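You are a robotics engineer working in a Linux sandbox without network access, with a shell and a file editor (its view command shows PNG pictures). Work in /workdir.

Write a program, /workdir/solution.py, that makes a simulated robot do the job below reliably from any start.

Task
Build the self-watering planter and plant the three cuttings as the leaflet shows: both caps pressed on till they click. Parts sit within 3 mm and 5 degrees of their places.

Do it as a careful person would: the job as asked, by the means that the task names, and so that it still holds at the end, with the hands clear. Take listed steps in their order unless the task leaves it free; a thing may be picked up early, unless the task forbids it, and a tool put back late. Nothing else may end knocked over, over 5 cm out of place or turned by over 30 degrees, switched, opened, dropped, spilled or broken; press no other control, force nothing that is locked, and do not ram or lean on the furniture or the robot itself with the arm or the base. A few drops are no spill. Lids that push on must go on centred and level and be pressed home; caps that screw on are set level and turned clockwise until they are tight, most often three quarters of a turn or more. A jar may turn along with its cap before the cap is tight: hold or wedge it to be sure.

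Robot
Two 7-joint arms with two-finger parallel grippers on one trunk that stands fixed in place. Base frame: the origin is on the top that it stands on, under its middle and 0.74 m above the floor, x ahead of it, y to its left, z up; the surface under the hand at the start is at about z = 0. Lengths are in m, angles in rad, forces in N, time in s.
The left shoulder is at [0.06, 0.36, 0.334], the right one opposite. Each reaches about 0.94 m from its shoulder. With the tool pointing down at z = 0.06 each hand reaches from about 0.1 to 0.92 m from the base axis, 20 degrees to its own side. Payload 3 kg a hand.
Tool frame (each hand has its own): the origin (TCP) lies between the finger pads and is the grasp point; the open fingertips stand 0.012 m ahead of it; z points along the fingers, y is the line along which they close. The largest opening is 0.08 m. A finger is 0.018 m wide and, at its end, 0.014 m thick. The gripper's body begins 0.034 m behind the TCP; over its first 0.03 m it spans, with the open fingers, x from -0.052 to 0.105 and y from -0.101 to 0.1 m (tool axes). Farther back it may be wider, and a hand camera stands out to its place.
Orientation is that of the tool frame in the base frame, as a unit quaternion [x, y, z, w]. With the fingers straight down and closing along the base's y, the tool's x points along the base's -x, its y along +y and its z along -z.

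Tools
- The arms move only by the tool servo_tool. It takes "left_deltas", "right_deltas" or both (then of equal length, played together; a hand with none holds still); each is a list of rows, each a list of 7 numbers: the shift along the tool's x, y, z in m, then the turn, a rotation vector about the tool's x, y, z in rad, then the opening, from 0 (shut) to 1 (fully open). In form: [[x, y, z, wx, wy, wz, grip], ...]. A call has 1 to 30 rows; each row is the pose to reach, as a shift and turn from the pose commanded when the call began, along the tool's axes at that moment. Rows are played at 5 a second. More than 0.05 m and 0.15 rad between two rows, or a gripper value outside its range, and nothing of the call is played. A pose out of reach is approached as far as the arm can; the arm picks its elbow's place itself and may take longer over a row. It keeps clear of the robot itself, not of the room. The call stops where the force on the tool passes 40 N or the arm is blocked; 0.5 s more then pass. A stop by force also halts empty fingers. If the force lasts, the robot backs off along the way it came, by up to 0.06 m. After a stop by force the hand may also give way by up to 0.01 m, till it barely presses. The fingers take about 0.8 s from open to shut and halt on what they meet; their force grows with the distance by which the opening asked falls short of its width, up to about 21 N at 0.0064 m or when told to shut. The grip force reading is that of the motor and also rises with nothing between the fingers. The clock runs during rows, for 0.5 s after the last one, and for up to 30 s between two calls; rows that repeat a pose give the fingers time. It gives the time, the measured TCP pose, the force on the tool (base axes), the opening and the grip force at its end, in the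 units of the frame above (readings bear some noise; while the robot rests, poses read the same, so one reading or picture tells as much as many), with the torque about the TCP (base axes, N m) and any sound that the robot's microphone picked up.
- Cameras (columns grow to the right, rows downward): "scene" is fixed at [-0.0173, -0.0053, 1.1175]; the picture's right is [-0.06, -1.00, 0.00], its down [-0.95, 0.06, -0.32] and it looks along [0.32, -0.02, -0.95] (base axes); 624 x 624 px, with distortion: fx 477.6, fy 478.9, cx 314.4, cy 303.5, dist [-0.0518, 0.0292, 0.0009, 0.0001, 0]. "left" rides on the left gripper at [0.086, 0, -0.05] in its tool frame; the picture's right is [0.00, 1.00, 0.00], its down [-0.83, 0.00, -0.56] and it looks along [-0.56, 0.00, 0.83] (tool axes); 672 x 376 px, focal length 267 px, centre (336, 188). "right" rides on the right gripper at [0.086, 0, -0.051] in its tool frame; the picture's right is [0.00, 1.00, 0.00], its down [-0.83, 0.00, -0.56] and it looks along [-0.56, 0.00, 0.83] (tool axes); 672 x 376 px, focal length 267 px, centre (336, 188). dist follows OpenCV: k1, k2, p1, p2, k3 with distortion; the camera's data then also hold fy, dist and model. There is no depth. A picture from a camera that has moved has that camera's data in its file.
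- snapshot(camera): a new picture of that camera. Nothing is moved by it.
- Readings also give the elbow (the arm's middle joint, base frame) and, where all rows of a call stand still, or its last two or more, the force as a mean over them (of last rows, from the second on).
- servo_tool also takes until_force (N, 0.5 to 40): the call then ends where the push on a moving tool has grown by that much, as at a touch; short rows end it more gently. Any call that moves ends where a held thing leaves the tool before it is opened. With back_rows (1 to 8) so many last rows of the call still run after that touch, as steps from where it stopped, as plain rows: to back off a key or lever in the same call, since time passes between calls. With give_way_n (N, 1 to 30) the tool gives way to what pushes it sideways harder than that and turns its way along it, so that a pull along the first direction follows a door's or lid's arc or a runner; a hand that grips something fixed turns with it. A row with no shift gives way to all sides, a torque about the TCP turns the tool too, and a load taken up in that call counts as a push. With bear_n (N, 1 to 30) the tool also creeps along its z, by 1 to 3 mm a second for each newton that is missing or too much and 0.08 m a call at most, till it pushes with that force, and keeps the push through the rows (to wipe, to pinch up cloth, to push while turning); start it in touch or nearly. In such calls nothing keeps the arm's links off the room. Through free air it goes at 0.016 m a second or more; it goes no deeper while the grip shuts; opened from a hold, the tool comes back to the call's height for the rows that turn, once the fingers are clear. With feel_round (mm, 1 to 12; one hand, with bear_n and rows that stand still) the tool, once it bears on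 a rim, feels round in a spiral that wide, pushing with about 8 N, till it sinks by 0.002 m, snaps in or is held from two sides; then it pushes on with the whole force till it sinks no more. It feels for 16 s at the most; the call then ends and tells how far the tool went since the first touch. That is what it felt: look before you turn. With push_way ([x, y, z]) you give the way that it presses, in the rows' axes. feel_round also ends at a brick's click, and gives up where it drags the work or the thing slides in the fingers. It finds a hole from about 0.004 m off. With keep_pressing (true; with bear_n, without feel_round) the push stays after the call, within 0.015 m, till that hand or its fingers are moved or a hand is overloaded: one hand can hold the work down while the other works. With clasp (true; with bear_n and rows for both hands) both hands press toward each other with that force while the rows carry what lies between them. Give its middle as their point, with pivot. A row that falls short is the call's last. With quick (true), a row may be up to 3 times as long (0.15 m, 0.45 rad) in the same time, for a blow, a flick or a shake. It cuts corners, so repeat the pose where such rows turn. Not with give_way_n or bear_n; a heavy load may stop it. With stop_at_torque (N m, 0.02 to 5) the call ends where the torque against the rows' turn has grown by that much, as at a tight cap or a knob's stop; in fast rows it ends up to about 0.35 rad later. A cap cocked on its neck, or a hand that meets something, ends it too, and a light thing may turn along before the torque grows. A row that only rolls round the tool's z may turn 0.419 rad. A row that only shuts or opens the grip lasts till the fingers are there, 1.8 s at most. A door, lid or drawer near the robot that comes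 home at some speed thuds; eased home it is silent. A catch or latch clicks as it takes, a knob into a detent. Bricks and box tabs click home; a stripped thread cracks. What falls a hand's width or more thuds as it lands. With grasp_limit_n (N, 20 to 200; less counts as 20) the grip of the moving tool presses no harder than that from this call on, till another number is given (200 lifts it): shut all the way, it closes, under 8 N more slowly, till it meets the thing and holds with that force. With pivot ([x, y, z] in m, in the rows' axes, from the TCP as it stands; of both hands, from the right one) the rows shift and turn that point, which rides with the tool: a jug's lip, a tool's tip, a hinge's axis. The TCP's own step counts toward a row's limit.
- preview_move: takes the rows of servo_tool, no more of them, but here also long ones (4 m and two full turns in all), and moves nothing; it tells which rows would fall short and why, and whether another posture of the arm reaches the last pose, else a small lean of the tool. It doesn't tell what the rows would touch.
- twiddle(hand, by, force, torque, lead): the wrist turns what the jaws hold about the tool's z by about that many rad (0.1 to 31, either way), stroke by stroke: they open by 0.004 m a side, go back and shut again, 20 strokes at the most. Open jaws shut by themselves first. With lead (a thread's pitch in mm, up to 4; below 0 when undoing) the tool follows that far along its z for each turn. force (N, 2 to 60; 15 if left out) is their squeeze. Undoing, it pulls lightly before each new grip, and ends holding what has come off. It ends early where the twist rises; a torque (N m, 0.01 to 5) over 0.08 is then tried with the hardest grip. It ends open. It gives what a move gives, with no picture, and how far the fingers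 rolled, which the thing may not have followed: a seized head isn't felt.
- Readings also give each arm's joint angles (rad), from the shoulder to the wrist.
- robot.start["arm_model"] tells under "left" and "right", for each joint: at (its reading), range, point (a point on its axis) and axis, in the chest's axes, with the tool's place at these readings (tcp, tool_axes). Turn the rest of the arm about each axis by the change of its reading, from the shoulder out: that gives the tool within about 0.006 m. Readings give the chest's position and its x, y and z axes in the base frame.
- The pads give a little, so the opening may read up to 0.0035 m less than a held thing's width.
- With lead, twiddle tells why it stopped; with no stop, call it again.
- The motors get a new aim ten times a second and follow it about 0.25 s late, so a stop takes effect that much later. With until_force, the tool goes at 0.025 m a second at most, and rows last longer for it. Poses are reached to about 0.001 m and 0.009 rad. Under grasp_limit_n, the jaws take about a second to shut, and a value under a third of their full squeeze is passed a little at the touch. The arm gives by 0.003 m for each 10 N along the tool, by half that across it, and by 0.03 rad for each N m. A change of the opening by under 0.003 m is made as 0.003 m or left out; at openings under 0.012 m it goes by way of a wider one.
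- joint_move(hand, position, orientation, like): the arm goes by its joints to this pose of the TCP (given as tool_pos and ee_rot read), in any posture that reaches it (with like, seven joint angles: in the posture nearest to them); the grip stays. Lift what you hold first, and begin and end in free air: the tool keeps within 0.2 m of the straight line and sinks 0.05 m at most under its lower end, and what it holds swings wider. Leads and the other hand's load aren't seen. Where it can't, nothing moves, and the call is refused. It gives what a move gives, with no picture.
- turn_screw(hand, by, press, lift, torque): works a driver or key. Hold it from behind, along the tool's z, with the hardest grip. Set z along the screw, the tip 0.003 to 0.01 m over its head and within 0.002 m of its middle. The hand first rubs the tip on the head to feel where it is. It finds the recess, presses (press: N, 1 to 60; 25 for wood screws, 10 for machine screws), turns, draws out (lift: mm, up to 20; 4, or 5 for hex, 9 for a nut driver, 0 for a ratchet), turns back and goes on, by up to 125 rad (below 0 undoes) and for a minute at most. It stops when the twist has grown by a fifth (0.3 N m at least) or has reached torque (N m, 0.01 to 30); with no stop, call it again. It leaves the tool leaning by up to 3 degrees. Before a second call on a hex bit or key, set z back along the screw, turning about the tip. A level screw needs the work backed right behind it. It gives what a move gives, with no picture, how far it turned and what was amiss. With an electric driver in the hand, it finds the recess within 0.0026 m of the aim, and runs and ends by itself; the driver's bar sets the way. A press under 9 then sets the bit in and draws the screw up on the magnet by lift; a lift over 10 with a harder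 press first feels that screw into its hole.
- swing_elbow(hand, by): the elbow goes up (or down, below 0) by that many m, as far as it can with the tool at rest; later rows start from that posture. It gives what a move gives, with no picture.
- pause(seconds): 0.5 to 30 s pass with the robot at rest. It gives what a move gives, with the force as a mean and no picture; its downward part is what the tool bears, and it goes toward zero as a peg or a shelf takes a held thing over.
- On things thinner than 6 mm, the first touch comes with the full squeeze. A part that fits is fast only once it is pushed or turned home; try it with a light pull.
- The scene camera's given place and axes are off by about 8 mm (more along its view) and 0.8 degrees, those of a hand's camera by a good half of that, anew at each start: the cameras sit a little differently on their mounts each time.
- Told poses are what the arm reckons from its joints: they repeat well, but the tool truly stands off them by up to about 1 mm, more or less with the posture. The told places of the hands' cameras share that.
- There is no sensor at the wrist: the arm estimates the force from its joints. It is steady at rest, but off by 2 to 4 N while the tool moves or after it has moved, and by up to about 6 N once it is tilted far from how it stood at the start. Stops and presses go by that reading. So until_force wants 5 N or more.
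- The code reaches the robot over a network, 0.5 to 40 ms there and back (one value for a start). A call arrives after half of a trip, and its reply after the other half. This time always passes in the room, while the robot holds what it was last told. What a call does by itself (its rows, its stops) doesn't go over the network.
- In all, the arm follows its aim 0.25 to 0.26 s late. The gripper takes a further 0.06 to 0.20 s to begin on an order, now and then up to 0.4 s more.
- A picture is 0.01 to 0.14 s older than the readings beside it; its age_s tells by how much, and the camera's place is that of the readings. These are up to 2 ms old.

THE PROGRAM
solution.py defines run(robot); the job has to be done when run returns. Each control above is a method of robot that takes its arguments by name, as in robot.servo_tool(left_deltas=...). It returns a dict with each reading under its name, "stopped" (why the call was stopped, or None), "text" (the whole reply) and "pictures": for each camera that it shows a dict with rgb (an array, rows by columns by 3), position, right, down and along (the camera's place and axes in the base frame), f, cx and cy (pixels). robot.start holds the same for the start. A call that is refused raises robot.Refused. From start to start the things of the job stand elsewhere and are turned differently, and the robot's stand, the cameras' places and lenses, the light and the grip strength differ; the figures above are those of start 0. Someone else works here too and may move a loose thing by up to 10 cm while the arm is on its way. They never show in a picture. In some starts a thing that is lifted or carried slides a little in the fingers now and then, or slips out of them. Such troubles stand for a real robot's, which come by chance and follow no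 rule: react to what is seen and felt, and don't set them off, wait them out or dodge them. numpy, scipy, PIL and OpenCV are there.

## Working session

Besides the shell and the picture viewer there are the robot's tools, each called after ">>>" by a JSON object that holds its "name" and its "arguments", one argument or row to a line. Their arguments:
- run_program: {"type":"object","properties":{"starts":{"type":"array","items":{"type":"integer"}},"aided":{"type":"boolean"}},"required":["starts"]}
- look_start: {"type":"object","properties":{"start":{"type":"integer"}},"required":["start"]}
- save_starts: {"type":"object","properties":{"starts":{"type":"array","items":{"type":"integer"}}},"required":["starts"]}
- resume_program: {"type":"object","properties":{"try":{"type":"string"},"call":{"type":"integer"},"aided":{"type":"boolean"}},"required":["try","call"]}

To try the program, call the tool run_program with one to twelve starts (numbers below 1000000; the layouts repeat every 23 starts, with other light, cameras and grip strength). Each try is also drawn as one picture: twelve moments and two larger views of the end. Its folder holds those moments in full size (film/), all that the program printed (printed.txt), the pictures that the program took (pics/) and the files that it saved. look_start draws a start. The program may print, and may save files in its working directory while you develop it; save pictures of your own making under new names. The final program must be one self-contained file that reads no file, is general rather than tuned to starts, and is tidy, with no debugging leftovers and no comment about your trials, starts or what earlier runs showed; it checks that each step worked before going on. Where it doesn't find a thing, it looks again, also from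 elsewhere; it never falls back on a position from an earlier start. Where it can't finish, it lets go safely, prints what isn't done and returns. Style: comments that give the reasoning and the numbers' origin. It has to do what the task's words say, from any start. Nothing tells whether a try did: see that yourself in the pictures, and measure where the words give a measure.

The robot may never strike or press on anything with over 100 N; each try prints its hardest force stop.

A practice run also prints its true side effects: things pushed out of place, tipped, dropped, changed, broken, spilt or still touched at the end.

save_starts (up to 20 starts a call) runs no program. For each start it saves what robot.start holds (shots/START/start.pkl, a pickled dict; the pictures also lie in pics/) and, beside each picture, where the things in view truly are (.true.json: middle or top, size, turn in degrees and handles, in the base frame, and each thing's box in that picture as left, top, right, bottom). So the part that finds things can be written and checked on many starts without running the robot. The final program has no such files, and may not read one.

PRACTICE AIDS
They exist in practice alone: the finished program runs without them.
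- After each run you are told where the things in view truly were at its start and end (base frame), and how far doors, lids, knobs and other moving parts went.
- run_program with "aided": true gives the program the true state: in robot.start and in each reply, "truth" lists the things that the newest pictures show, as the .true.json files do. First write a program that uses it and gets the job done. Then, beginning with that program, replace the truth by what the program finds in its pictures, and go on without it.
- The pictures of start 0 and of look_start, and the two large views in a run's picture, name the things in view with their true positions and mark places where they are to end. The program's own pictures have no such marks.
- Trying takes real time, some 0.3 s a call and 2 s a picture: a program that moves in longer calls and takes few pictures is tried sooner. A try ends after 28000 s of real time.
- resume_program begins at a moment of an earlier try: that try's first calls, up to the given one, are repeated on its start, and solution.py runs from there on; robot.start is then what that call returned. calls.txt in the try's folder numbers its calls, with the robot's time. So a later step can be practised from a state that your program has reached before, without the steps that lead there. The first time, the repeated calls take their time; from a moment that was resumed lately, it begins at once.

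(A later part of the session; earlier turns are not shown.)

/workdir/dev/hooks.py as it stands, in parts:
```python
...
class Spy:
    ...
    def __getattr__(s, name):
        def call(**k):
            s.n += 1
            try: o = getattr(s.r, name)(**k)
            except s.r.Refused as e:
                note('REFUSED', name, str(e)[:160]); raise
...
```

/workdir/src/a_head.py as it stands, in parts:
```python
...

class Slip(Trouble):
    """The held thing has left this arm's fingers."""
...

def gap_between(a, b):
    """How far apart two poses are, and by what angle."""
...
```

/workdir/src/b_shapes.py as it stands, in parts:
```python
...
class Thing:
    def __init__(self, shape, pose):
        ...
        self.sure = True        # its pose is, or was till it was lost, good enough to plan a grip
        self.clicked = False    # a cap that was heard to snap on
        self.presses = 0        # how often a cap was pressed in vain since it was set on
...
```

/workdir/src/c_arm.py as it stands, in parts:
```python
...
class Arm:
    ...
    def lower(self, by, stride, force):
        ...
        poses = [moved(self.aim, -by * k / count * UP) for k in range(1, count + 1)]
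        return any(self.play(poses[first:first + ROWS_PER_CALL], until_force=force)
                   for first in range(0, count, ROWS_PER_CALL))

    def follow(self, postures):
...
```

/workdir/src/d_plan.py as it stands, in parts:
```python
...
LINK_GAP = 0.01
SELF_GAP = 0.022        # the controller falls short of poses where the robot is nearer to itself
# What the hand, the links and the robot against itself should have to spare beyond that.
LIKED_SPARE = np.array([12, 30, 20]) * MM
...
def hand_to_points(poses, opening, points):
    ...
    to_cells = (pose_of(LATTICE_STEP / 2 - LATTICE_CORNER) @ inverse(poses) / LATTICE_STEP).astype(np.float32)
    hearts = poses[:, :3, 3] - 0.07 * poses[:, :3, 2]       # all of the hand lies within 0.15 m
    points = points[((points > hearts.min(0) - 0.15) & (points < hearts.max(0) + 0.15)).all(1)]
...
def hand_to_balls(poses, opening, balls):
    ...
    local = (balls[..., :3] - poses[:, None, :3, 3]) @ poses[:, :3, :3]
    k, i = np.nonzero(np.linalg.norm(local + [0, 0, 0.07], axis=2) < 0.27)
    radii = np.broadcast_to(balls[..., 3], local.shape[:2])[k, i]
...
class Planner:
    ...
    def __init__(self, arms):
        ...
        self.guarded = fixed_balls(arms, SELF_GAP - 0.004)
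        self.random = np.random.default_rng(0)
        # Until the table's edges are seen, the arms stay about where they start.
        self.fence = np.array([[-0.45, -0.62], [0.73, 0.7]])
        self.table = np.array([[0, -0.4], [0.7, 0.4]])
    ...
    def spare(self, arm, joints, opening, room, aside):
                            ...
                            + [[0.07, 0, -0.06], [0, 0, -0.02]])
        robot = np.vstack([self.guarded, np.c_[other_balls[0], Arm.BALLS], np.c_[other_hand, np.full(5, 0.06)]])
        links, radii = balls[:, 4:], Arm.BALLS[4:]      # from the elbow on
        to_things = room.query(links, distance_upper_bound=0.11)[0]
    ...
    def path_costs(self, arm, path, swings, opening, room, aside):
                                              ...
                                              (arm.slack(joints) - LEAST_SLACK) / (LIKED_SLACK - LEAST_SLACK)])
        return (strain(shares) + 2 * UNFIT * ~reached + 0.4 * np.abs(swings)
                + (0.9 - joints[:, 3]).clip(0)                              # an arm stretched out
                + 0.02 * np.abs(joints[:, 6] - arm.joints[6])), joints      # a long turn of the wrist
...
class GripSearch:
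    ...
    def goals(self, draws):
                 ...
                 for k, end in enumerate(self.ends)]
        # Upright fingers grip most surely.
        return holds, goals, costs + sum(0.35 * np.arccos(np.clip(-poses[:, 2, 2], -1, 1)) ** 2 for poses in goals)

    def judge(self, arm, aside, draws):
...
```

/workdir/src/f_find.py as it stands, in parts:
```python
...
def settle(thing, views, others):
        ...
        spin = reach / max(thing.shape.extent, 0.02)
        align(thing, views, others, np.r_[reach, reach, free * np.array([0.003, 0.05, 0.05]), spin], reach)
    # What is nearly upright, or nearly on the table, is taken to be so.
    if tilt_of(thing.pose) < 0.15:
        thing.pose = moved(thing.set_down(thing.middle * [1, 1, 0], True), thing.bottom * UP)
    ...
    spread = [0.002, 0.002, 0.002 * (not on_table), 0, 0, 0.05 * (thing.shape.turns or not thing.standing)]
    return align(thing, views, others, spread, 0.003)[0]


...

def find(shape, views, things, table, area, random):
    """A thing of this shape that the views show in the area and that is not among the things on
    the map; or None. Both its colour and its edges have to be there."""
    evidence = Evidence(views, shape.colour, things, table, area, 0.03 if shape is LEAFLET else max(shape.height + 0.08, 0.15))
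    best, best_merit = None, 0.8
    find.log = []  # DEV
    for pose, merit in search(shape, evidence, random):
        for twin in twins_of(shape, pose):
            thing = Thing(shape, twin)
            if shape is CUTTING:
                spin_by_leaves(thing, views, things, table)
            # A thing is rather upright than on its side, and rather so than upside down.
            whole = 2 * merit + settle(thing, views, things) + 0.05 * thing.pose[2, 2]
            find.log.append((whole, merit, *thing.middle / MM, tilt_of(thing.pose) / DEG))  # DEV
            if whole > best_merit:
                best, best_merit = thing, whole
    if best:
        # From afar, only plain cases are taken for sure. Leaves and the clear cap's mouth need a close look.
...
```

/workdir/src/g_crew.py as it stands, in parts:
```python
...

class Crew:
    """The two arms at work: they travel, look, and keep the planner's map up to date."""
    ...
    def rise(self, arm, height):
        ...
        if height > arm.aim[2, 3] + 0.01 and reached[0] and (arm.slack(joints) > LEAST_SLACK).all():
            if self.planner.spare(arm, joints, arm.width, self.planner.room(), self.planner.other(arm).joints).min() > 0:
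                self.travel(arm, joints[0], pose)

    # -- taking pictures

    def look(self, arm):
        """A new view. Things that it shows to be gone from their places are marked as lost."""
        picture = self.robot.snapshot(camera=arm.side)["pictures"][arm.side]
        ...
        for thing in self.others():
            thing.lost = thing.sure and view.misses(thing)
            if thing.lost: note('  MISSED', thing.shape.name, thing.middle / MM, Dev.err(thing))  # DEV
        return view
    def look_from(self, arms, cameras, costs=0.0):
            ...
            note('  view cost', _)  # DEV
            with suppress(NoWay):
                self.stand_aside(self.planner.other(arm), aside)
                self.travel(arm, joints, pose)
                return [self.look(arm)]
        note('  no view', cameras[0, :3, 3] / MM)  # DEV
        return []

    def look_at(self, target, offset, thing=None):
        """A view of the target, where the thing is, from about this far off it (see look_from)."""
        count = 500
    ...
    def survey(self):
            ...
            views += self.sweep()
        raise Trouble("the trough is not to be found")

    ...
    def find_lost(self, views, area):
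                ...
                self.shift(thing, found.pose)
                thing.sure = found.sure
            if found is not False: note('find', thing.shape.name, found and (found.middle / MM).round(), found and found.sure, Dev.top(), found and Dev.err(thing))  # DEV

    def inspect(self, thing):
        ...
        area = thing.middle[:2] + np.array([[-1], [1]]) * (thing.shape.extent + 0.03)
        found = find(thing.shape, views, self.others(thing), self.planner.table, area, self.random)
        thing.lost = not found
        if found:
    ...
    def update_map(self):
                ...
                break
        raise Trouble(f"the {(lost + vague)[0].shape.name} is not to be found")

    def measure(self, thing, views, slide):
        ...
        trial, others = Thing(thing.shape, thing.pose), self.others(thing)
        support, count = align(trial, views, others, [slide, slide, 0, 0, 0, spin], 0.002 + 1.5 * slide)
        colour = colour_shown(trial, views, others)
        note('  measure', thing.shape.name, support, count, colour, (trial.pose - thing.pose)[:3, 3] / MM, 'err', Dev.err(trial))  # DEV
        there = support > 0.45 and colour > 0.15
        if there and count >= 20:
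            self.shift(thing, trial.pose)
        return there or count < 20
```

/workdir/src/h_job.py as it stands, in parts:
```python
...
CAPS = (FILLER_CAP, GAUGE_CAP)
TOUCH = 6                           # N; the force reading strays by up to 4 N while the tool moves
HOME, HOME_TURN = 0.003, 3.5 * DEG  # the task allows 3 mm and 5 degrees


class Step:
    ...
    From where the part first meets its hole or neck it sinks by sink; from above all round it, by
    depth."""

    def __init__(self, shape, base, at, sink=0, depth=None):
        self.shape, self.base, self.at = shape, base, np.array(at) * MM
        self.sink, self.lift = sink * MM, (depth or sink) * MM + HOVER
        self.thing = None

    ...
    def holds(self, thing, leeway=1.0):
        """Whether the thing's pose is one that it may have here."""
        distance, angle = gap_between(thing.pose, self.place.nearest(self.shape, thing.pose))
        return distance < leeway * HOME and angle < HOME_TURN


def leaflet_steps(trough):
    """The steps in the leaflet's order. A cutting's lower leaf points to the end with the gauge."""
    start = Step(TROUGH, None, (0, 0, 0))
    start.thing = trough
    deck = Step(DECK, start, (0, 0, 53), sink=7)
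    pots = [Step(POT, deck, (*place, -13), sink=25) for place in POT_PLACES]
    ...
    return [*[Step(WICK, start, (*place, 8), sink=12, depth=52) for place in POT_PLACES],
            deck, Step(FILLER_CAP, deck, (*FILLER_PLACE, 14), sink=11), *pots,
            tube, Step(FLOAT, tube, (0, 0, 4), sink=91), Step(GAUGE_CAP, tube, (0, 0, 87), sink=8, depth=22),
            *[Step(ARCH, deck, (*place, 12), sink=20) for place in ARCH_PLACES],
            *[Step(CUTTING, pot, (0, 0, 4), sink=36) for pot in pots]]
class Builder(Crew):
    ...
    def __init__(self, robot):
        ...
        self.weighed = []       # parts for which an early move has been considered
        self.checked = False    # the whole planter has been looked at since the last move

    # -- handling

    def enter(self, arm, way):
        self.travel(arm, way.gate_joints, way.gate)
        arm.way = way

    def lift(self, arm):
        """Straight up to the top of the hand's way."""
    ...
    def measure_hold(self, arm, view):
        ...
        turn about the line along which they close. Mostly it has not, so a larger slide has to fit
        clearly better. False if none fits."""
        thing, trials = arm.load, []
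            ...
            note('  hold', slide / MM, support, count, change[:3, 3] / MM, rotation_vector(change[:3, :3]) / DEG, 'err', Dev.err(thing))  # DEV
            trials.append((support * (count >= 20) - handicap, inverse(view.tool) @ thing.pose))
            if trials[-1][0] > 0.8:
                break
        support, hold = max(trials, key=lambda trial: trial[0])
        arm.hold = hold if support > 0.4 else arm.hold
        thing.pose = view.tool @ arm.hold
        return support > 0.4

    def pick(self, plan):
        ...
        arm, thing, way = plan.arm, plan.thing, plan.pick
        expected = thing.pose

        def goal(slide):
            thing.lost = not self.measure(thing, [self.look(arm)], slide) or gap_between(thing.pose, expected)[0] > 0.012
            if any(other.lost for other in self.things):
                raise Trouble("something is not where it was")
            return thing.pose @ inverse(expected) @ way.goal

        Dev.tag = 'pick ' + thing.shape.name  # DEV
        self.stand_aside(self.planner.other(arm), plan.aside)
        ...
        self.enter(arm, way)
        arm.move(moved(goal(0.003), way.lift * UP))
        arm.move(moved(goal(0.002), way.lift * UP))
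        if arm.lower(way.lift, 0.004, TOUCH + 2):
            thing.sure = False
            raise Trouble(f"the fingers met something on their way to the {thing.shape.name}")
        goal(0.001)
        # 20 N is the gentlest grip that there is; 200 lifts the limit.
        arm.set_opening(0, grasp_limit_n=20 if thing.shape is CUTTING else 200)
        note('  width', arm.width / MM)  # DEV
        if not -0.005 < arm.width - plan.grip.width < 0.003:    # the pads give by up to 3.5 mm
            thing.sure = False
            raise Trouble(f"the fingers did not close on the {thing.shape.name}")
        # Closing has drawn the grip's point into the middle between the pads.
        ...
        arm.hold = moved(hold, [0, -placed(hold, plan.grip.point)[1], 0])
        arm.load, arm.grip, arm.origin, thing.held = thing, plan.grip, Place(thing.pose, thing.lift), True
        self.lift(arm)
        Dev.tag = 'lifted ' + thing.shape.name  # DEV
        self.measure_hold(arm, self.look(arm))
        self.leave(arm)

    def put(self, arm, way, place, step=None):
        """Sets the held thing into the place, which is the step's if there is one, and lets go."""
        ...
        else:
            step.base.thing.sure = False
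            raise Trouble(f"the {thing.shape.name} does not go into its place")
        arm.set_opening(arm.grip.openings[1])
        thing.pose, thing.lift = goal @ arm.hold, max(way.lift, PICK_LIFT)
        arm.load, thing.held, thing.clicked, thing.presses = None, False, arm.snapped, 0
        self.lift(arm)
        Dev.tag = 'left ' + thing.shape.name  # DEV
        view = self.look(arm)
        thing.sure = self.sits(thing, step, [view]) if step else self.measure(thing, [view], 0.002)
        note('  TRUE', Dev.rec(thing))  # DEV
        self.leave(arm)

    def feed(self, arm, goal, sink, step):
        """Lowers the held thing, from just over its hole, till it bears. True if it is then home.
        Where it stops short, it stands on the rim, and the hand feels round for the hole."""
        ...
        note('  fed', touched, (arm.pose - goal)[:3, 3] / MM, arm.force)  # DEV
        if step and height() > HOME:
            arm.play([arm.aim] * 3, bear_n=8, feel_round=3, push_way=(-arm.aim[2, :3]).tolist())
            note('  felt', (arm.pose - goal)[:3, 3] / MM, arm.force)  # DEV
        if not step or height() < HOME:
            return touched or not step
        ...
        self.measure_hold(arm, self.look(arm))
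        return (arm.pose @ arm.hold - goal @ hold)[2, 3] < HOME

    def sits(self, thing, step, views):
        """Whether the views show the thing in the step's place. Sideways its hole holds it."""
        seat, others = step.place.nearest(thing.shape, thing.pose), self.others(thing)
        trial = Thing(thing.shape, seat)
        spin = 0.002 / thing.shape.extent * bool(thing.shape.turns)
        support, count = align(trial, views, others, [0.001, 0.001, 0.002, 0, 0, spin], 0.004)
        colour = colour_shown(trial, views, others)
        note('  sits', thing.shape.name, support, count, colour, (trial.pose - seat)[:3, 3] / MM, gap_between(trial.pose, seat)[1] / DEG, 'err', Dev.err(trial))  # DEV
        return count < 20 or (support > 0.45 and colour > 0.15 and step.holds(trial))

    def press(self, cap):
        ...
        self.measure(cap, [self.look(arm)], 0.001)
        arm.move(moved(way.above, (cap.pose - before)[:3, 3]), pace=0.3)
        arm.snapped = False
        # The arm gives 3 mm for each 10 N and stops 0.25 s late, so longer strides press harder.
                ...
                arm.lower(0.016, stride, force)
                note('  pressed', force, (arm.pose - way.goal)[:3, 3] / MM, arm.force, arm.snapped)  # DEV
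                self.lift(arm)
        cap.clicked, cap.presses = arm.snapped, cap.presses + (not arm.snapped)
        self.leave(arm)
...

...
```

```bash
cd /workdir; for f in runs/017_start*/log.txt runs/015*/log.txt; do echo $f; awk '/PLAN/{d=($0~/PLAN deck/)} d&&/fed|felt|sits|TROUBLE/' $f | cut -c1-150 | head -8; done; echo; for f in runs/017_start*/log.txt; do awk '/PLAN/{n=$4" "$5} /  fed|  felt/{print n, $0}' $f; done | grep "cap" | cut -c1-120
```

```text
runs/017_start12/log.txt
[598s #360]   fed True [-0.4  0.5  0.1] [ 1.6  1.7 -1.6]
[602s #363]   sits deck 0.70 314 0.42527923 [ 0.4 -0.3  0. ] 0.17 err [ 0.8 -1.1  0. ] tilt 0.0/0 yaw -90.3/-90.0
runs/017_start14/log.txt
[492s #325]   fed True [-0.2  0.1  1.2] [ 1.3  3.3 -3. ]
[496s #328]   sits deck 0.89 243 0.7261222 [ 0.3 -0.1  0.1] 0.06 err [ 0.6 -0.4  0.1] tilt 0.0/0 yaw -90.1/-90.0
runs/017_start15/log.txt
[578s #395]   fed True [-0.1 -0.2  3.1] [-2.3 -0.8 -2. ]
[596s #396]   felt [-3.2  1.2 -1.1] [-5.4  8.3  7.1]
[600s #399]   sits deck 0.77 248 0.56387794 [-3.3  1.2  0.7] 0.89 err [ 3.2 -0.3  0.7] tilt 0.0/0 yaw -88.9/-89.0
[759s #505] TROUBLE something is not where it was
[948s #624] TROUBLE something is not where it was
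[988s #654] TROUBLE something is not where it was
[1158s #766] TROUBLE something is not where it was
[1292s #870]   fed True [-0.3 -0.4  7.1] [ 0.1 -1.2  0.7]
runs/017_start2/log.txt
[418s #288] TROUBLE something is not where it was
[475s #331]   fed True [ 0.6 -0.1  5.6] [-0.8 -0.6 -2.1]
[487s #332]   felt [-4.2  1.4  2.6] [ 0.2 -2.7 -2.4]
[491s #335]   sits deck 0.41 302 0.5435368 [-5.   0.4 -0.7] 0.10 err [ 0.7 -1.3 -4.7] tilt 0.0/4 yaw -89.6/-90.0
[532s #365] TROUBLE something is not where it was
[569s #393] TROUBLE something is not where it was
[592s #412] TROUBLE no grip is to be had on the deck
[660s #443] TROUBLE something is not where it was
runs/017_start7/log.txt
runs/017_start9/log.txt
runs/015_start0/log.txt
[518s #287]   fed True [-0.2  0.3  3.8] [-2.1 -0.3 -1.1]
[524s #288]   felt [-1.   1.7 -0.1] [-1.9 -1.  -1.2]
[528s #291]   sits deck 0.83 288 0.47300637 [-1.   1.   0.6] 0.39 err [-0.1 -0.8  0.6] tilt 0.0/0 yaw -90.2/-90.0

filler cap [722s #455]   fed True [-0.3 -0.3  8.1] [ 1.9  3.1 -0.1]
filler cap [725s #456]   felt [-1.1  0.4  0.5] [0.3 1.5 2.3]
gauge cap [1054s #648]   fed True [-0.4  0.4 -0.2] [-0.9 -1.1  1.3]
gauge cap [1103s #682]   fed True [ 0.6 -1.1  1.3] [ 1.1 -2.   2.1]
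gauge cap [1704s #1086]   fed False [ 0.2 -0.3 -5.6] [ 2.5 -0.7  4.8]
filler cap [531s #353]   fed True [ 0.4 -0.3  1.4] [-0.1  0.   1.6]
gauge cap [1064s #682]   fed True [ 0.2 -0.6  2.7] [0.5 1.  2.8]
filler cap [1469s #991]   fed True [0.7 0.3 0.7] [-0.8 -0.5  0.1]
```

```bash
cd /workdir; cat > /tmp/e2.py <<'EOF'
from ed import sub
f='/workdir/src/a_head.py'
sub(f,'''class Slip(Trouble):''','''class DeadEnd(Trouble):
    """Trying anew would not help."""


class Slip(Trouble):''')
sub(f,'''def gap_between(a, b):''','''def levelled(pose):
    """The upright pose on the table under this one."""
    return pose_of(pose[:3, 3] * [1, 1, 0]) @ turn(z=yaw_of(pose))


def gap_between(a, b):''')

f='/workdir/src/b_shapes.py'
sub(f,'''        self.clicked = False    # a cap''','''        self.set_here = False   # the robot itself has set it where it is
        self.clicked = False    # a cap''')

f='/workdir/src/c_arm.py'
sub(f,'''        return any(self.play(poses[first:first + ROWS_PER_CALL], until_force=force)
                   for first in range(0, count, ROWS_PER_CALL))
''','''        for first in range(0, count, ROWS_PER_CALL):
            stopped = self.play(poses[first:first + ROWS_PER_CALL], until_force=force)
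            if stopped:
                self.heed(stopped == "out of reach" and stopped)
                return True
        return False
''')

f='/workdir/src/d_plan.py'
sub(f,'''SELF_GAP = 0.022        # the controller falls short of poses where the robot is nearer to itself
''','''SELF_GAP = 0.022        # the controller falls short of poses where the robot is nearer to itself,
OTHER_ARM_GAP = 0.05    # or nearer than this to a link of the other arm that can move
''')
sub(f,'''        self.random = np.random.default_rng(0)
        # Until''','''        self.random = np.random.default_rng(0)
        self.tried = []     # (arm, tool pose) that came to nothing since a part was last set down
        # Until''')
sub(f,'''        robot = np.vstack([self.guarded, np.c_[other_balls[0], Arm.BALLS], np.c_[other_hand, np.full(5, 0.06)]])
''','''        column = self.fixed[(self.fixed[:, :2] == self.other(arm).base[:2]).all(1) & (self.fixed[:, 2] > 0.12)]
        movable = np.vstack([column, np.c_[other_balls[0], Arm.BALLS], np.c_[other_hand, np.full(5, 0.06)]])
        robot = np.vstack([self.guarded, movable + [0, 0, 0, OTHER_ARM_GAP - SELF_GAP]])
''')
sub(f,'''        return (strain(shares) + 2 * UNFIT * ~reached + 0.4 * np.abs(swings)
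''','''        # What has failed before is tried again only if all else is much worse.
        repeats = sum((np.linalg.norm(path[0][:, :3, 3] - pose[:3, 3], axis=1) < 0.08)
                      & (np.sum(path[0][:, :3, :3] * pose[:3, :3], (1, 2)) > 1 + 2 * np.cos(0.6))
                      for user, pose in self.tried if user is arm)
        return (strain(shares) + 2 * UNFIT * ~reached + 0.4 * np.abs(swings) + 2 * repeats
                + 2 * (np.abs(joints[:, 0]) - 1.8).clip(0)                  # an arm turned backward
''')
sub(f,'''        # Upright fingers grip most surely.
        return holds, goals, costs + sum(0.35 * np.arccos(np.clip(-poses[:, 2, 2], -1, 1)) ** 2 for poses in goals)
''','''        # Upright fingers grip most surely, and a camera that hangs low judges distances badly.
        return holds, goals, costs + sum(0.35 * np.arccos(np.clip(-poses[:, 2, 2], -1, 1)) ** 2
                                         - 0.8 * poses[:, 2, 0].clip(max=0) for poses in goals)
''')
sub(f,'''    hearts = poses''','''    hearts = poses''')
sub(f,'''    k, i = np.nonzero(np.linalg.norm(local + [0, 0, 0.07], axis=2) < 0.27)''','''    k, i = np.nonzero(np.linalg.norm(local + [0, 0, 0.07], axis=2) < 0.3)''')

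f='/workdir/src/f_find.py'
sub(f,'''        align(thing, views, others, np.r_[reach, reach, free * np.array([0.003, 0.05, 0.05]), spin], reach)
    # What is nearly upright, or nearly on the table, is taken to be so.
''','''        spread = np.r_[reach, reach, free * np.array([0.003, 0.05, 0.05]), spin]
        askew = align(thing, views, others, spread, reach)[0] - 0.12, thing.pose
    # What is nearly upright, or nearly on the table, is taken to be so, unless that fits clearly worse.
''')
sub(f,'''    return align(thing, views, others, spread, 0.003)[0]
''','''    plain = align(thing, views, others, spread, 0.003)[0], thing.pose
    support, thing.pose = plain if plain[0] > askew[0] else askew
    return support
''')
sub(f,'''def find(shape, views, things, table, area, random):
    """A thing of this shape that the views show in the area and that is not among the things on
    the map; or None. Both its colour and its edges have to be there."""
''','''def find(shape, views, things, table, area, random, likely=None):
    """A thing of this shape that the views show in the area and that is not among the things on
    the map; or None. Both its colour and its edges have to be there. Against a pose that is
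    likely beforehand, any other has to fit much better."""
''')
sub(f,'''    for pose, merit in search(shape, evidence, random):
        for twin in twins_of(shape, pose):
            thing = Thing(shape, twin)
            if shape is CUTTING:
                spin_by_leaves(thing, views, things, table)
            # A thing is rather upright than on its side, and rather so than upside down.
            whole = 2 * merit + settle(thing, views, things) + 0.05 * thing.pose[2, 2]
            find.log.append((whole, merit, *thing.middle / MM, tilt_of(thing.pose) / DEG))  # DEV
            if whole > best_merit:
                best, best_merit = thing, whole
''','''    candidates = [(twin, merit) for pose, merit in search(shape, evidence, random) for twin in twins_of(shape, pose)
                  if twin[2, 2] > -0.7 or shape not in (ARCH, CUTTING, FLOAT)]      # these cannot stand on their heads
    if likely is not None:
        candidates.append((likely, evidence.merits(likely[None], shape.probes, shape.halo)[0] + 0.15))
    for pose, merit in candidates:
        thing = Thing(shape, pose)
        if shape is CUTTING and pose is not likely:
            spin_by_leaves(thing, views, things, table)
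        # A thing is rather upright than on its side, and rather so than upside down.
        whole = 2 * merit + settle(thing, views, things) + 0.05 * thing.pose[2, 2]
        find.log.append((whole, merit, *thing.middle / MM, tilt_of(thing.pose) / DEG))  # DEV
        if whole > best_merit:
            best, best_merit = thing, whole
''')

f='/workdir/src/g_crew.py'
sub(f,'''            if self.planner.spare(arm, joints, arm.width, self.planner.room(), self.planner.other(arm).joints).min() > 0:
                self.travel(arm, joints[0], pose)
''','''            if self.planner.spare(arm, joints, arm.width, self.planner.room(), self.planner.other(arm).joints).min() > 0:
                with suppress(Trouble):
                    self.travel(arm, joints[0], pose)
''')
sub(f,'''        """A new view. Things that it shows to be gone from their places are marked as lost."""''',
'''        """A new view. Things that it shows to be gone from their places are marked as lost. The
        small parts in the planter go where that goes."""''')
sub(f,'''            thing.lost = thing.sure and view.misses(thing)
''','''            thing.lost = thing.sure and (thing.shape.large or not thing.fitted) and view.misses(thing)
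''')
sub(f,'''            with suppress(NoWay):
                self.stand_aside(self.planner.other(arm), aside)
                self.travel(arm, joints, pose)
                return [self.look(arm)]
''','''            try:
                self.stand_aside(self.planner.other(arm), aside)
                self.travel(arm, joints, pose)
                return [self.look(arm)]
            except Trouble as trouble:
                note('  view failed', trouble)  # DEV
                self.planner.tried.append((arm, pose))
''')
sub(f,'''        raise Trouble("the trough is not to be found")''','''        raise DeadEnd("the trough is not to be found")''')
sub(f,'''                thing.sure = found.sure
            if found is not False: note(''','''                thing.sure, thing.set_here = found.sure, False
            if found is not False and found is not np.False_: note(''')
sub(f,'''        found = find(thing.shape, views, self.others(thing), self.planner.table, area, self.random)
        thing.lost = not found''','''        likely = thing.pose if thing.set_here or thing.fitted else None
        found = find(thing.shape, views, self.others(thing), self.planner.table, area, self.random, likely)
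        thing.lost = not found''')
sub(f,'''        raise Trouble(f"the {(lost + vague)[0].shape.name} is not to be found")''','''        raise DeadEnd(f"the {(lost + vague)[0].shape.name} is not to be found")''')
sub(f,'''        support, count = align(trial, views, others, [slide, slide, 0, 0, 0, spin], 0.002 + 1.5 * slide)
''','''        # Its height is known, but the camera's only to about 0.7 mm.
        support, count = align(trial, views, others, [slide, slide, 0.0007, 0, 0, spin], 0.002 + 1.5 * slide)
''')
sub(f,'''        there = support > 0.45 and colour > 0.15
        if there and count >= 20:
            self.shift(thing, trial.pose)
        return there or count < 20''','''        if count >= 20 and borne_out(support, colour):
            self.shift(thing, moved(trial.pose, (thing.pose - trial.pose)[2, 3] * UP))
        return count < 20 or borne_out(support, colour)''')
sub(f,'''class Crew:''','''def borne_out(support, colour):
    """Whether a thing is there, by the shares of its edges and its colour that are seen. Shadows
    may take half of the edges away, and glare much of the colour."""
    return support > 0.25 and colour > 0.12 and support + 0.5 * colour > 0.55


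class Crew:''')

f='/workdir/src/h_job.py'
sub(f,'''TOUCH = 6                           # N; the force reading strays by up to 4 N while the tool moves
HOME, HOME_TURN = 0.003, 3.5 * DEG  # the task allows 3 mm and 5 degrees
''','''TOUCH = 6       # N; the force reading strays by up to 4 N while the tool moves
''')
sub(f,'''    depth."""

    def __init__(self, shape, base, at, sink=0, depth=None):
        self.shape, self.base, self.at = shape, base, np.array(at) * MM
        self.sink, self.lift = sink * MM, (depth or sink) * MM + HOVER
''','''    depth. It has gone in once it stands no more than proud over its place."""

    def __init__(self, shape, base, at, sink=0, depth=None, proud=3):
        self.shape, self.base, self.at = shape, base, np.array(at) * MM
        self.sink, self.lift, self.proud = sink * MM, (depth or sink) * MM + HOVER, proud * MM
''')
sub(f,'''        """Whether the thing's pose is one that it may have here."""
        distance, angle = gap_between(thing.pose, self.place.nearest(self.shape, thing.pose))
        return distance < leeway * HOME and angle < HOME_TURN
''','''        """Whether the thing's pose is one that it may have here. A part that has missed its hole
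        stands at least 7 mm too high. One that is down is centred by its hole, better than it can
        be measured. Only a cutting is free to turn, and the task allows 5 degrees."""
        off = inverse(self.place.nearest(self.shape, thing.pose)) @ thing.pose
        rise = np.abs((placed(off, self.shape.corners) - self.shape.corners)[:, 2]).max()
        limits = np.array([0.004, 0.01 if self.shape is DECK else 0.005, 5 * DEG, 3.5 * DEG])
        return bool((np.array([rise, np.hypot(*off[:2, 3]), tilt_of(off), abs(yaw_of(off))]) < leeway * limits).all())
''')
sub(f,'''    """The steps in the leaflet's order. A cutting's lower leaf points to the end with the gauge."""''',
'''    """The steps in the leaflet's order. A cutting's lower leaf points to the end with the gauge.
    The deck is only 2.5 mm high at its middle when one side is caught on the rim; caps stand
    2 mm high till they click."""''')
sub(f,'''(0, 0, 53), sink=7)''','''(0, 0, 53), sink=7, proud=1.8)''')
sub(f,'''            deck, Step(FILLER_CAP, deck, (*FILLER_PLACE, 14), sink=11), *pots,
            tube, Step(FLOAT, tube, (0, 0, 4), sink=91), Step(GAUGE_CAP, tube, (0, 0, 87), sink=8, depth=22),
''','''            deck, Step(FILLER_CAP, deck, (*FILLER_PLACE, 14), sink=11, proud=4), *pots,
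            tube, Step(FLOAT, tube, (0, 0, 4), sink=91),
            Step(GAUGE_CAP, tube, (0, 0, 87), sink=8, depth=22, proud=4),
''')
sub(f,'''    def enter(self, arm, way):
''','''    def enter(self, arm, way):
        self.planner.tried.append((arm, way.goal))
''')
sub(f,'''            trials.append((support * (count >= 20) - handicap, inverse(view.tool) @ thing.pose))
            if trials[-1][0] > 0.8:
                break
        support, hold = max(trials, key=lambda trial: trial[0])
        arm.hold = hold if support > 0.4 else arm.hold
        thing.pose = view.tool @ arm.hold
        return support > 0.4
''','''            # A few edges are soon matched by chance, so they count for less.
            trials.append((support * count / (count + 15) - handicap, inverse(view.tool) @ thing.pose))
            if trials[-1][0] > 0.75:
                break
        support, hold = max(trials, key=lambda trial: trial[0])
        arm.hold = hold if support > 0.33 else arm.hold
        thing.pose = view.tool @ arm.hold
''')
sub(f,'''        clearly better. False if none fits."""''','''        clearly better."""''')
sub(f,'''        expected = thing.pose

        def goal(slide):
            thing.lost = not self.measure(thing, [self.look(arm)], slide) or gap_between(thing.pose, expected)[0] > 0.012
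            if any(other.lost for other in self.things):
                raise Trouble("something is not where it was")
            return thing.pose @ inverse(expected) @ way.goal

        Dev.tag''','''        expected, views = thing.pose, []
        Dev.tag''')
sub(f,'''        arm.move(moved(goal(0.003), way.lift * UP))
        arm.move(moved(goal(0.002), way.lift * UP))
        if arm.lower(way.lift, 0.004, TOUCH + 2):
            thing.sure = False
            raise Trouble(f"the fingers met something on their way to the {thing.shape.name}")
        goal(0.001)
''','''        for slide in (0.003, 0.002):
            views.append(self.look(arm))
            there = self.measure(thing, views[-1:], slide) and self.measure(thing, views, slide)
            thing.lost = not there or gap_between(thing.pose, expected)[0] > 0.012
            if any(other.lost for other in self.things):
                self.planner.tried.pop()
                raise Trouble("something is not where it was")
            arm.move(moved(thing.pose @ inverse(expected) @ way.goal, way.lift * UP))
        thing.set_here = False
        if arm.lower(way.lift, 0.004, TOUCH + 2):
            thing.sure = False
            raise Trouble(f"the fingers met something on their way to the {thing.shape.name}")
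        self.measure(thing, views + [self.look(arm)], 0.001)
''')
sub(f,'''        arm.load, arm.grip, arm.origin, thing.held = thing, plan.grip, Place(thing.pose, thing.lift), True
''','''        arm.load, arm.grip, arm.origin = thing, plan.grip, Place(thing.pose, thing.lift)
        thing.held, thing.lost = True, False
''')
sub(f,'''        self.measure_hold(arm, self.look(arm))
        self.leave(arm)
''','''        self.measure_hold(arm, self.look(arm))
        self.leave(arm)
        self.planner.tried.pop()
''')
sub(f,'''            step.base.thing.sure = False
            raise Trouble(f"the {thing.shape.name} does not go into its place")
        arm.set_opening(arm.grip.openings[1])
        thing.pose, thing.lift = goal @ arm.hold, max(way.lift, PICK_LIFT)
        arm.load, thing.held, thing.clicked, thing.presses = None, False, arm.snapped, 0
''','''            step.base.thing.sure = False
            raise Trouble(f"the {thing.shape.name} does not go into its place")
        thing.pose = moved(goal, (arm.pose - goal)[:3, 3] * [1, 1, 0]) @ arm.hold
        arm.set_opening(arm.grip.openings[1])
        thing.lift, thing.clicked, thing.presses = max(way.lift, PICK_LIFT), arm.snapped, 0
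        arm.load, thing.held, thing.set_here = None, False, True
''')
sub(f,'''        note('  TRUE', Dev.rec(thing))  # DEV
        self.leave(arm)
''','''        note('  TRUE', Dev.rec(thing))  # DEV
        self.leave(arm)
        if step and thing.sure:
            self.planner.tried.clear()
''')
sub(f,'''        if step and height() > HOME:''','''        if step and height() > step.proud:''')
sub(f,'''        if not step or height() < HOME:''','''        if not step or height() < step.proud:''')
sub(f,'''[2, 3] < HOME

''','''[2, 3] < step.proud

''')
sub(f,'''        """Whether the views show the thing in the step's place. Sideways its hole holds it."""
        seat, others = step.place.nearest(thing.shape, thing.pose), self.others(thing)
        trial = Thing(thing.shape, seat)
        spin = 0.002 / thing.shape.extent * bool(thing.shape.turns)
        support, count = align(trial, views, others, [0.001, 0.001, 0.002, 0, 0, spin], 0.004)
        colour = colour_shown(trial, views, others)
''','''        """Whether the views show the thing in the step's place. The arches lean in their sockets by
        up to 2 degrees."""
        shape, others = thing.shape, self.others(thing)
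        seat = step.place.nearest(thing.shape, thing.pose)  # DEV
        trial = Thing(shape, thing.pose)
        lean, spin = 0.025 if shape in (ARCH, DECK) else 0.008, 0.002 / shape.extent * bool(shape.turns)
        support, count = align(trial, views, others, [0.001, 0.001, 0.002, lean, lean, spin],
                               0.004 + lean * shape.height, frame=thing.pose)
        colour = colour_shown(trial, views, others)
''')
sub(f,'''        return count < 20 or (support > 0.45 and colour > 0.15 and step.holds(trial))
''','''        if count >= 20 and not (borne_out(support, colour) and step.holds(trial)):
            return False
        thing.pose = trial.pose if count >= 20 else thing.pose
        return True
''')
sub(f,'''        arm.move(moved(way.above, (cap.pose - before)[:3, 3]), pace=0.3)
''','''        above = moved(way.above, (cap.pose - before)[:3, 3])
        arm.move(above, pace=0.3)
''')
sub(f,'''arm.force, arm.snapped)  # DEV
                self.lift(arm)
''','''arm.force, arm.snapped)  # DEV
                arm.move(above, pace=0.25)
''')
sub(f,'''        arm.lower(arm.aim[2, 3], 0.004, TOUCH)
''','''        with suppress(Trouble):
            arm.lower(arm.aim[2, 3], 0.004, TOUCH)
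''')
sub(f,'''                thing.pose = thing.pose if step.shape.turns else place.pose
                step.thing, thing.fitted = thing, True
                return
''','''                if step.shape is DECK:      # feeling for the rim may have dragged the trough along
                    self.shift(self.trough, levelled(thing.pose))
                if step.shape not in (ARCH, CUTTING):
                    thing.pose = step.seat
                step.thing, thing.fitted = thing, True
                return
''')
sub(f,'''        self.checked = False
        self.pick(plan)
''','''        self.checked = False
        if step.shape is DECK and plan.place is place:
            # The deck will hide the trough, so the hand measures that from the same posture beforehand.
            Dev.tag = 'before deck'  # DEV
            self.stand_aside(self.planner.other(plan.arm), plan.aside)
            self.travel(plan.arm, plan.put.gate_joints, plan.put.gate)
            self.measure(self.trough, [self.look(plan.arm)], 0.003)
        self.pick(plan)
''')
sub(f,'''        for step in self.steps:
            step.thing.sure = step.shape is WICK or self.sits(step.thing, step, views)
''','''        for step in self.steps:
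            step.thing.sure = step.shape in (WICK, FLOAT) or self.sits(step.thing, step, views)     # those are covered
''')
sub(f,'''                for step in self.steps:
                    if step.thing and not step.holds(step.thing, 1.5):      # it has been knocked since
                        step.thing.fitted = step.thing.clicked = False
                        step.thing = None
''','''                for step in self.steps:
                    # A part that has been knocked since is set anew, unless it is latched or carries others.
                    fast = any(other.base is step and other.thing for other in self.steps)
                    if step.thing and not (step.holds(step.thing, 1.3) or fast or step.thing.clicked):
                        step.thing.fitted, step.thing = False, None
''')
sub(f,'''                if troubles > 20:
''','''                if troubles > 20 or isinstance(trouble, DeadEnd):
''')
sub(f,'''for step in self.steps if not step.thing]
        print''','''for step in self.steps if not (step.thing and step.holds(step.thing, 1.3))]
        print''')
sub(f,'''        note('TROUBLE', trouble)  # DEV
''','''        note('TROUBLE', trouble); Dev.trouble()  # DEV
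''')
f='/workdir/dev/hooks.py'
sub(f,'''            s.n += 1
''','''            s.n += 1
            if s.n > Dev.most_calls: raise RuntimeError('dev cap on calls')
''')
open(f,'a').write('''Dev.most_calls = 1700; Dev.troubles = 0
def _trouble():
    Dev.troubles += 1
    if Dev.troubles > 7: raise RuntimeError('dev cap on troubles')
Dev.trouble = _trouble
''')
EOF
./py /tmp/e2.py && ./build dev/r_run.py
```

```text
2314 solution.py
```

```bash
cd /workdir; cat > /tmp/e3.py <<'EOF'
from ed import sub
f='/workdir/src/h_job.py'
sub(f,'''    # the pads give by up to 3.5 mm
            thing.sure = False
''','''    # the pads give by up to 3.5 mm
            thing.sure = thing.lost     # either way it is looked for close by
''')
EOF
./py /tmp/e3.py; grep -H "inspect gauge cap" runs/01[67]*/log.txt | cut -c1-220; cat dev/mont.py dev/oldviews.py | head -50
```

```text
runs/016_start1/log.txt:[259s #151] inspect gauge cap 5 [112. 642.  15.] 1.49/0.39@112,641,15/90 1.48/0.39@111,640,15/89 [-0.7  0.5  0.1] tilt 90.4/90
runs/016_start11/log.txt:[312s #145] inspect gauge cap 5 [324. 558.  15.] 1.28/0.44@323,558,15/90 1.26/0.44@324,558,15/89 [-0.   0.2  0.2] tilt 90.6/90
runs/016_start12/log.txt:[288s #167] inspect gauge cap 5 [189. 123.  15.] 1.79/0.45@188,123,15/90 1.68/0.45@187,121,15/89 [ 0.5 -0.6  0. ] tilt 90.0/90
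runs/016_start15/log.txt:[257s #148] inspect gauge cap 5 None  [ 56.4 -86.7   0.4] tilt 88.9/90
runs/016_start20/log.txt:[250s #143] inspect gauge cap 5 [212. 591.  15.] 1.33/0.36@211,590,15/89 1.31/0.36@211,589,15/87 [1.9 0.7 0. ] tilt 89.9/90
runs/016_start22/log.txt:[302s #154] inspect gauge cap 5 [319. 725.  15.] 1.60/0.42@318,724,15/89 1.53/0.42@319,722,15/89 [0.9 0.9 0.2] tilt 89.3/90
runs/016_start4/log.txt:[238s #125] inspect gauge cap 5 [357. 584.  15.] 1.28/0.42@356,583,15/89 1.26/0.42@359,581,15/92 [-1.3 -0.4  0. ] tilt 89.8/90
runs/016_start9/log.txt:[306s #179] inspect gauge cap 5 [282. 335.  15.] 1.43/0.44@281,335,15/89 1.40/0.44@282,334,15/90 [-0.1 -0.6  0.2] tilt 89.3/90
runs/017_start12/log.txt:[273s #199] inspect gauge cap 5 [188. 123.  15.] 1.74/0.46@188,123,15/89 1.62/0.46@187,121,15/89 [ 0.2 -0.7  0.1] tilt 89.5/90
runs/017_start12/log.txt:[1661s #1054] inspect gauge cap 5 [ 355. -157.  112.] 1.39/0.24@354,-156,111/19 1.34/0.22@354,-156,111/20 [ 0.6 -0.7  0.5] tilt 19.3/20
runs/017_start14/log.txt:[232s #166] inspect gauge cap 5 [194. 591.  15.] 1.59/0.39@194,591,15/90 1.42/0.39@192,591,15/90 [1.2 0.3 0. ] tilt 90.1/90
runs/017_start15/log.txt:[229s #166] inspect gauge cap 5 [136. 125.  15.] 1.83/0.45@135,125,15/89 1.64/0.45@136,123,15/90 [1.6 1.2 0. ] tilt 89.9/90
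runs/017_start2/log.txt:[239s #173] inspect gauge cap 5 [191. 631.  18.] 1.43/0.39@190,630,18/88 1.35/0.39@191,630,18/89 [ 0.7 -0.2  3. ] tilt 88.8/90
runs/017_start7/log.txt:[270s #184] inspect gauge cap 5 [421. 562.  15.] 1.37/0.40@420,562,15/88 1.26/0.40@421,563,15/89 [-0.3  0.3  0.4] tilt 88.8/90
runs/017_start9/log.txt:[263s #197] inspect gauge cap 5 [282. 335.  15.] 1.44/0.43@281,335,15/89 1.38/0.43@282,334,15/89 [-0.2 -0.7  0.2] tilt 89.4/90
import cv2,numpy as np,sys
def mont(ims,cols,out='/tmp/a.png',scale=1):
    h=max(i.shape[0] for i in ims);w=max(i.shape[1] for i in ims)
    ims=[cv2.copyMakeBorder(i,0,h-i.shape[0],0,w-i.shape[1],0) for i in ims]
    while len(ims)%cols: ims.append(np.zeros_like(ims[0]))
    m=np.vstack([np.hstack(ims[k:k+cols]) for k in range(0,len(ims),cols)])
    if scale!=1: m=cv2.resize(m,None,fx=scale,fy=scale,interpolation=cv2.INTER_CUBIC if scale>1 else cv2.INTER_AREA)
    cv2.imwrite(out,m);print(m.shape)
def bright(i,g=1.5): return np.clip(255*(i/255.)**(1/g),0,255).astype(np.uint8)
from load import *
from mont import *
class FakeArm:
    def __init__(s): s.camera_error=np.eye(4);s.width=.08;s.pose=np.eye(4);s.hold=np.eye(4);s.mount=pose_of([.0863,.0003,-.0506],np.array([[0,1,0],[-.8261,0,-.5635],[-.5635,0,.8261]]).T)
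def old(fn,arm):
    d=pickle.load(open(fn,'rb'));arm.pose=pose_of(d['p'],d['R']) if 'p' in d else d['pose'];v=View(arm,d['pic'],np.array([[0,0,-5,.01]]));v.truth=d.get('truth');return v
def draw(v,things,sc=3,box=None,others=(),g=.8):
    im=cv2.resize(np.clip(255*(v.rgb[...,::-1]/255.)**g,0,255).astype(np.uint8),None,fx=sc,fy=sc,interpolation=cv2.INTER_CUBIC);U=[]
    for t in things:
        P,N,B=v.edges_of(t,list(others))
        for u,n in zip((v.pixels(P)+.5)*sc-.5,N):
            cv2.circle(im,tuple(int(round(a)) for a in u),0 if sc<5 else 1,(0,0,255),-1);U.append(u)
    if box=='auto' and U:
        U=np.array(U);a=(U.min(0)-12*sc).clip(0).astype(int);b=(U.max(0)+12*sc).astype(int);return im[a[1]:b[1],a[0]:b[0]]
    return im if box in(None,'auto') else im[box[1]*sc:box[3]*sc,box[0]*sc:box[2]*sc]
def ortho(v,pose,z,xs,ys,res=.0004):
    X,Y=np.meshgrid(np.arange(xs[0],xs[1],res),np.arange(ys[1],ys[0],-res));P=placed(pose,np.dstack([X,Y,0*X+z]))
    return v.sample(v.rgb,v.pixels(P))[...,::-1].copy()
```

```bash
cd /workdir; cat > dev/t_mouth0.py <<'EOF'
from rv import *
R=[(16,1),(16,11),(16,12),(16,20),(16,22),(16,4),(16,9),(17,12),(17,14),(17,15),(17,2),(17,7),(17,9)]
data=[];ims=[]
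for r in R:
    V,A,T=run_views(r,['inspect gauge cap'],err=True);V=V[:5]
    rec=[t for v in V for t in v.e['truth'] or [] if t['name']=='gauge cap']
    if not rec: print(r,'no truth');continue
    t=thing_of(rec[0]);others=[o for o in V[0].things if o.shape is not GAUGE_CAP]
    for v in V: v.arm.gains=v.e['gains']
    data.append((r,V,t,others))
    row=[]
    for z,sg in ((0,-1),(.038,1)):
        c=placed(t.pose,[0,0,z]);f=[unit(v.pose[:3,3]-c)@t.pose[:3,2]*sg for v in V];v=V[int(np.argmax(f))]
        u=v.pixels(t.middle);s=int(.036*v.focal/v.local(t.middle)[2])
        im=cv2.getRectSubPix(v.rgb,(2*s,2*s),tuple(map(float,u)))[...,::-1]
        im=cv2.resize(im,(200,200),interpolation=cv2.INTER_CUBIC);cv2.putText(im,f'{r} {"M" if z==0 else "top"} {max(f):.2f}',(2,12),0,.4,(0,255,255));ims.append(im)
mont(ims,6)
EOF
export OMP_NUM_THREADS=1; ./py dev/t_mouth0.py
```

```text
(1000, 1200, 3)
```

View /tmp/a.png

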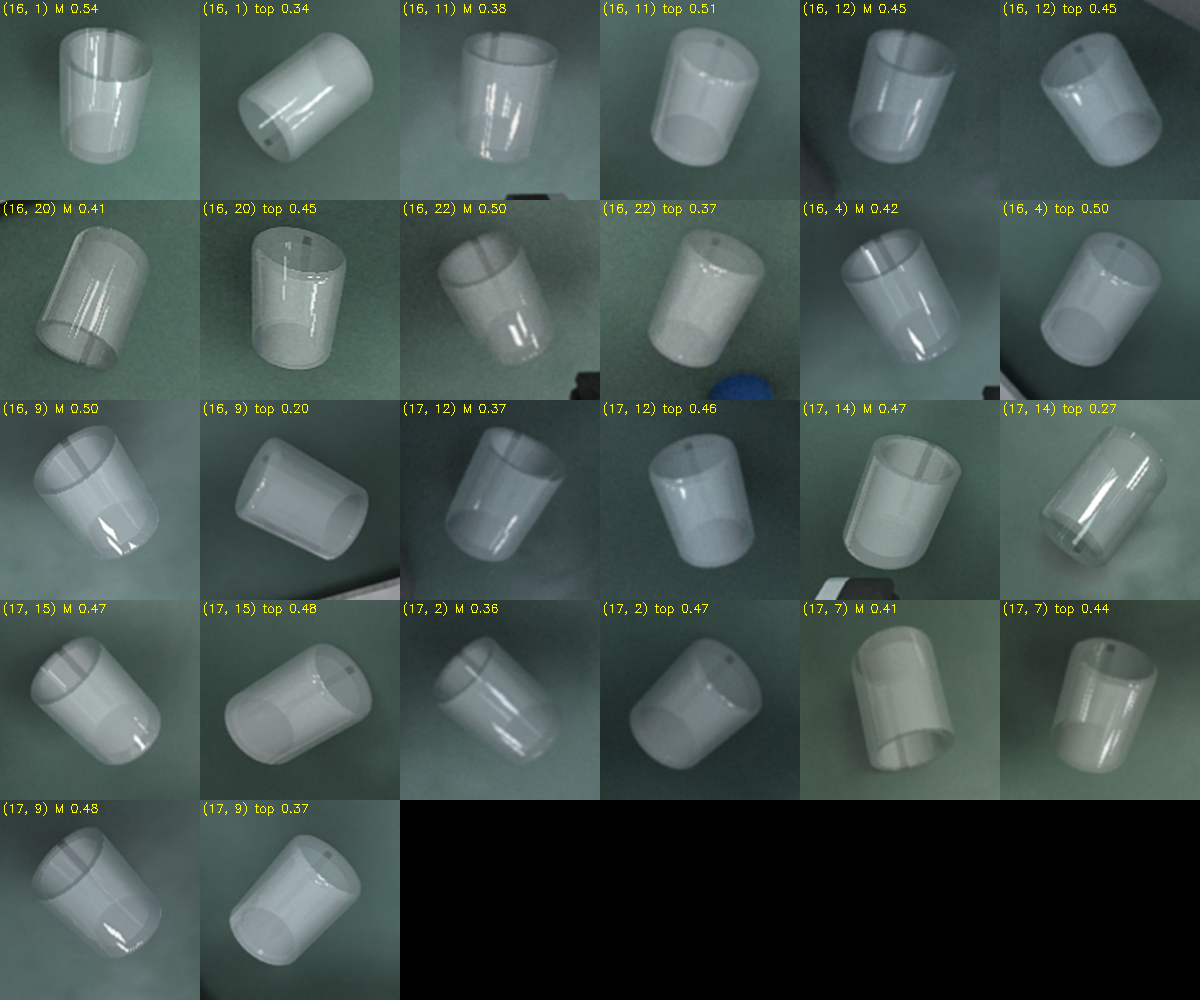

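```bash
cd /workdir; cat > dev/t_mouth.py <<'EOF'
from rv import *
R=[(16,1),(16,11),(16,12),(16,20),(16,22),(16,4),(16,9),(17,12),(17,14),(17,15),(17,2),(17,7),(17,9)]
rs=np.arange(8,18.1,1)
print(' '*18,rs)
for r in R:
    V,A,T=run_views(r,['inspect gauge cap'],err=True);V=V[:5]
    rec=[t for v in V for t in v.e['truth'] or [] if t['name']=='gauge cap']
    t=thing_of(rec[0]);others=[o for o in V[0].things if o.shape is not GAUGE_CAP]
    res=[]
    for tw in twins_of(GAUGE_CAP,t.pose):
        c=Thing(GAUGE_CAP,tw);sup=settle(c,V,others)
        prof=[];w=[]
        for v in V:
            f=-unit(v.pose[:3,3]-c.pose[:3,3])@c.pose[:3,2]
            if f>.2:
                g=np.log(v.rgb.mean(2,dtype=np.float32)+5)
                I=np.array([v.sample(g,v.pixels(placed(c.pose,ring(x*MM,[0,0,0],60)))[None])[0] for x in rs])
                prof.append(np.mean((I-I[2]).clip(-.12,.12),1));w.append(f)
        print(r,f'{sup:.2f}',np.round(w,1), (100*np.average(prof,0,np.square(w))).round(1) if w else None)
EOF
export OMP_NUM_THREADS=1; ./py dev/t_mouth.py
```

```text
                   [ 8.  9. 10. 11. 12. 13. 14. 15. 16. 17. 18.]
(16, 1) 0.72 [0.5] [  5.6   3.6   0.   -4.6  -8.1 -10.5  -9.8  -5.8  -6.1  -6.5  -7. ]
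(16, 1) 0.70 [0.3 0.3] [-0.4 -0.8  0.   1.3  2.   2.  -0.2 -1.4 -1.9 -2.1 -2.1]
(16, 11) 0.50 [0.4 0.4] [ 6.1  4.4  0.  -4.6 -7.1 -6.9 -6.3 -5.5 -5.  -5.1 -5.5]
(16, 11) 0.41 [0.5] [ 2.8  1.2  0.  -0.2  1.   1.  -1.8 -5.3 -7.3 -8.2 -8.5]
(16, 12) 0.88 [0.2 0.5] [ 5.3  3.3  0.  -3.9 -5.6 -6.5 -5.4 -5.2 -6.2 -6.8 -7.4]
(16, 12) 0.77 [0.5] [ 0.9 -0.5  0.   2.4  2.4  1.6  1.1 -2.3 -4.9 -6.6 -7.5]
(16, 20) 0.59 [0.4] [ 3.9  3.1  0.  -3.7 -7.7 -8.8 -8.  -6.6 -5.8 -6.3 -6.5]
(16, 20) 0.60 [0.5] [ 1.9  1.2  0.  -1.1  1.8  3.3  2.3 -1.  -4.2 -6.5 -6.6]
(16, 22) 0.74 [0.5] [  5.    3.2   0.   -6.8 -10.9 -10.8  -8.2  -6.9  -7.7  -8.4  -8.7]
(16, 22) 0.67 [0.3 0.4] [ -2.1  -1.4   0.    0.2  -0.6  -1.7  -3.1  -6.4  -8.1  -9.2 -10.2]
(16, 4) 0.45 [0.4 0.2] [ 4.7  3.4  0.  -5.8 -8.8 -7.6 -6.7 -7.4 -8.3 -8.8 -9.1]
(16, 4) 0.42 [0.5] [  1.3   1.6   0.   -2.7  -4.8  -6.2  -7.1  -8.6  -9.4 -10.1 -11. ]
(16, 9) 0.57 [0.5] [  6.2   4.2   0.   -6.8  -9.8 -11.7 -11.7  -8.6  -7.9  -8.6  -8.9]
(16, 9) 0.53 [0.2] [ -5.   -2.3   0.    0.7   0.5  -0.6  -2.9  -6.3  -8.1 -10.  -10.8]
(17, 12) 0.83 [0.3 0.4] [ 5.7  3.9  0.  -4.6 -7.3 -8.3 -7.9 -6.6 -6.9 -7.4 -7.8]
(17, 12) 0.72 [0.5] [ 1.1 -0.2  0.   2.   2.8  3.   0.2 -3.6 -5.4 -6.8 -7.3]
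(17, 14) 0.81 [0.5 0.3] [ 4.7  2.9  0.  -1.5 -2.5 -3.5 -4.7 -6.  -7.2 -8.  -8.5]
(17, 14) 0.63 [0.2 0.3] [-2.8 -2.3  0.   1.3  1.5  1.5  1.3  2.2  3.   3.2  2.9]
(17, 15) 0.93 [0.5 0.3] [ 6.6  5.   0.  -5.7 -8.3 -9.3 -8.8 -6.6 -6.3 -6.6 -6.8]
(17, 15) 0.74 [0.5] [ 2.1  0.5  0.   1.9  2.5  2.1 -0.3 -3.6 -6.  -7.5 -7.9]
(17, 2) 0.66 [0.2 0.3] [  5.8   4.3   0.   -4.6  -7.5  -9.2 -10.   -9.4  -8.2  -7.9  -8.2]
(17, 2) 0.57 [0.3 0.5] [ 1.2  0.3  0.  -0.1  0.8  0.4 -2.6 -4.8 -6.3 -7.1 -7.7]
(17, 7) 0.58 [0.4] [ 4.2  2.6  0.  -3.1 -3.6 -2.9 -1.8 -2.2 -2.2 -2.  -2.1]
(17, 7) 0.48 [0.2 0.4] [ 1.2  0.2  0.  -0.8 -2.9 -3.4 -2.3 -3.4 -4.9 -5.5 -5.8]
(17, 9) 0.59 [0.5 0.2] [  4.2   2.5   0.   -5.4 -10.  -10.1  -6.8  -6.5  -7.2  -7.6  -7.8]
(17, 9) 0.50 [0.4] [ 1.3  0.7  0.  -0.3  0.8  0.2 -2.3 -5.3 -6.5 -7.1 -7.6]
```

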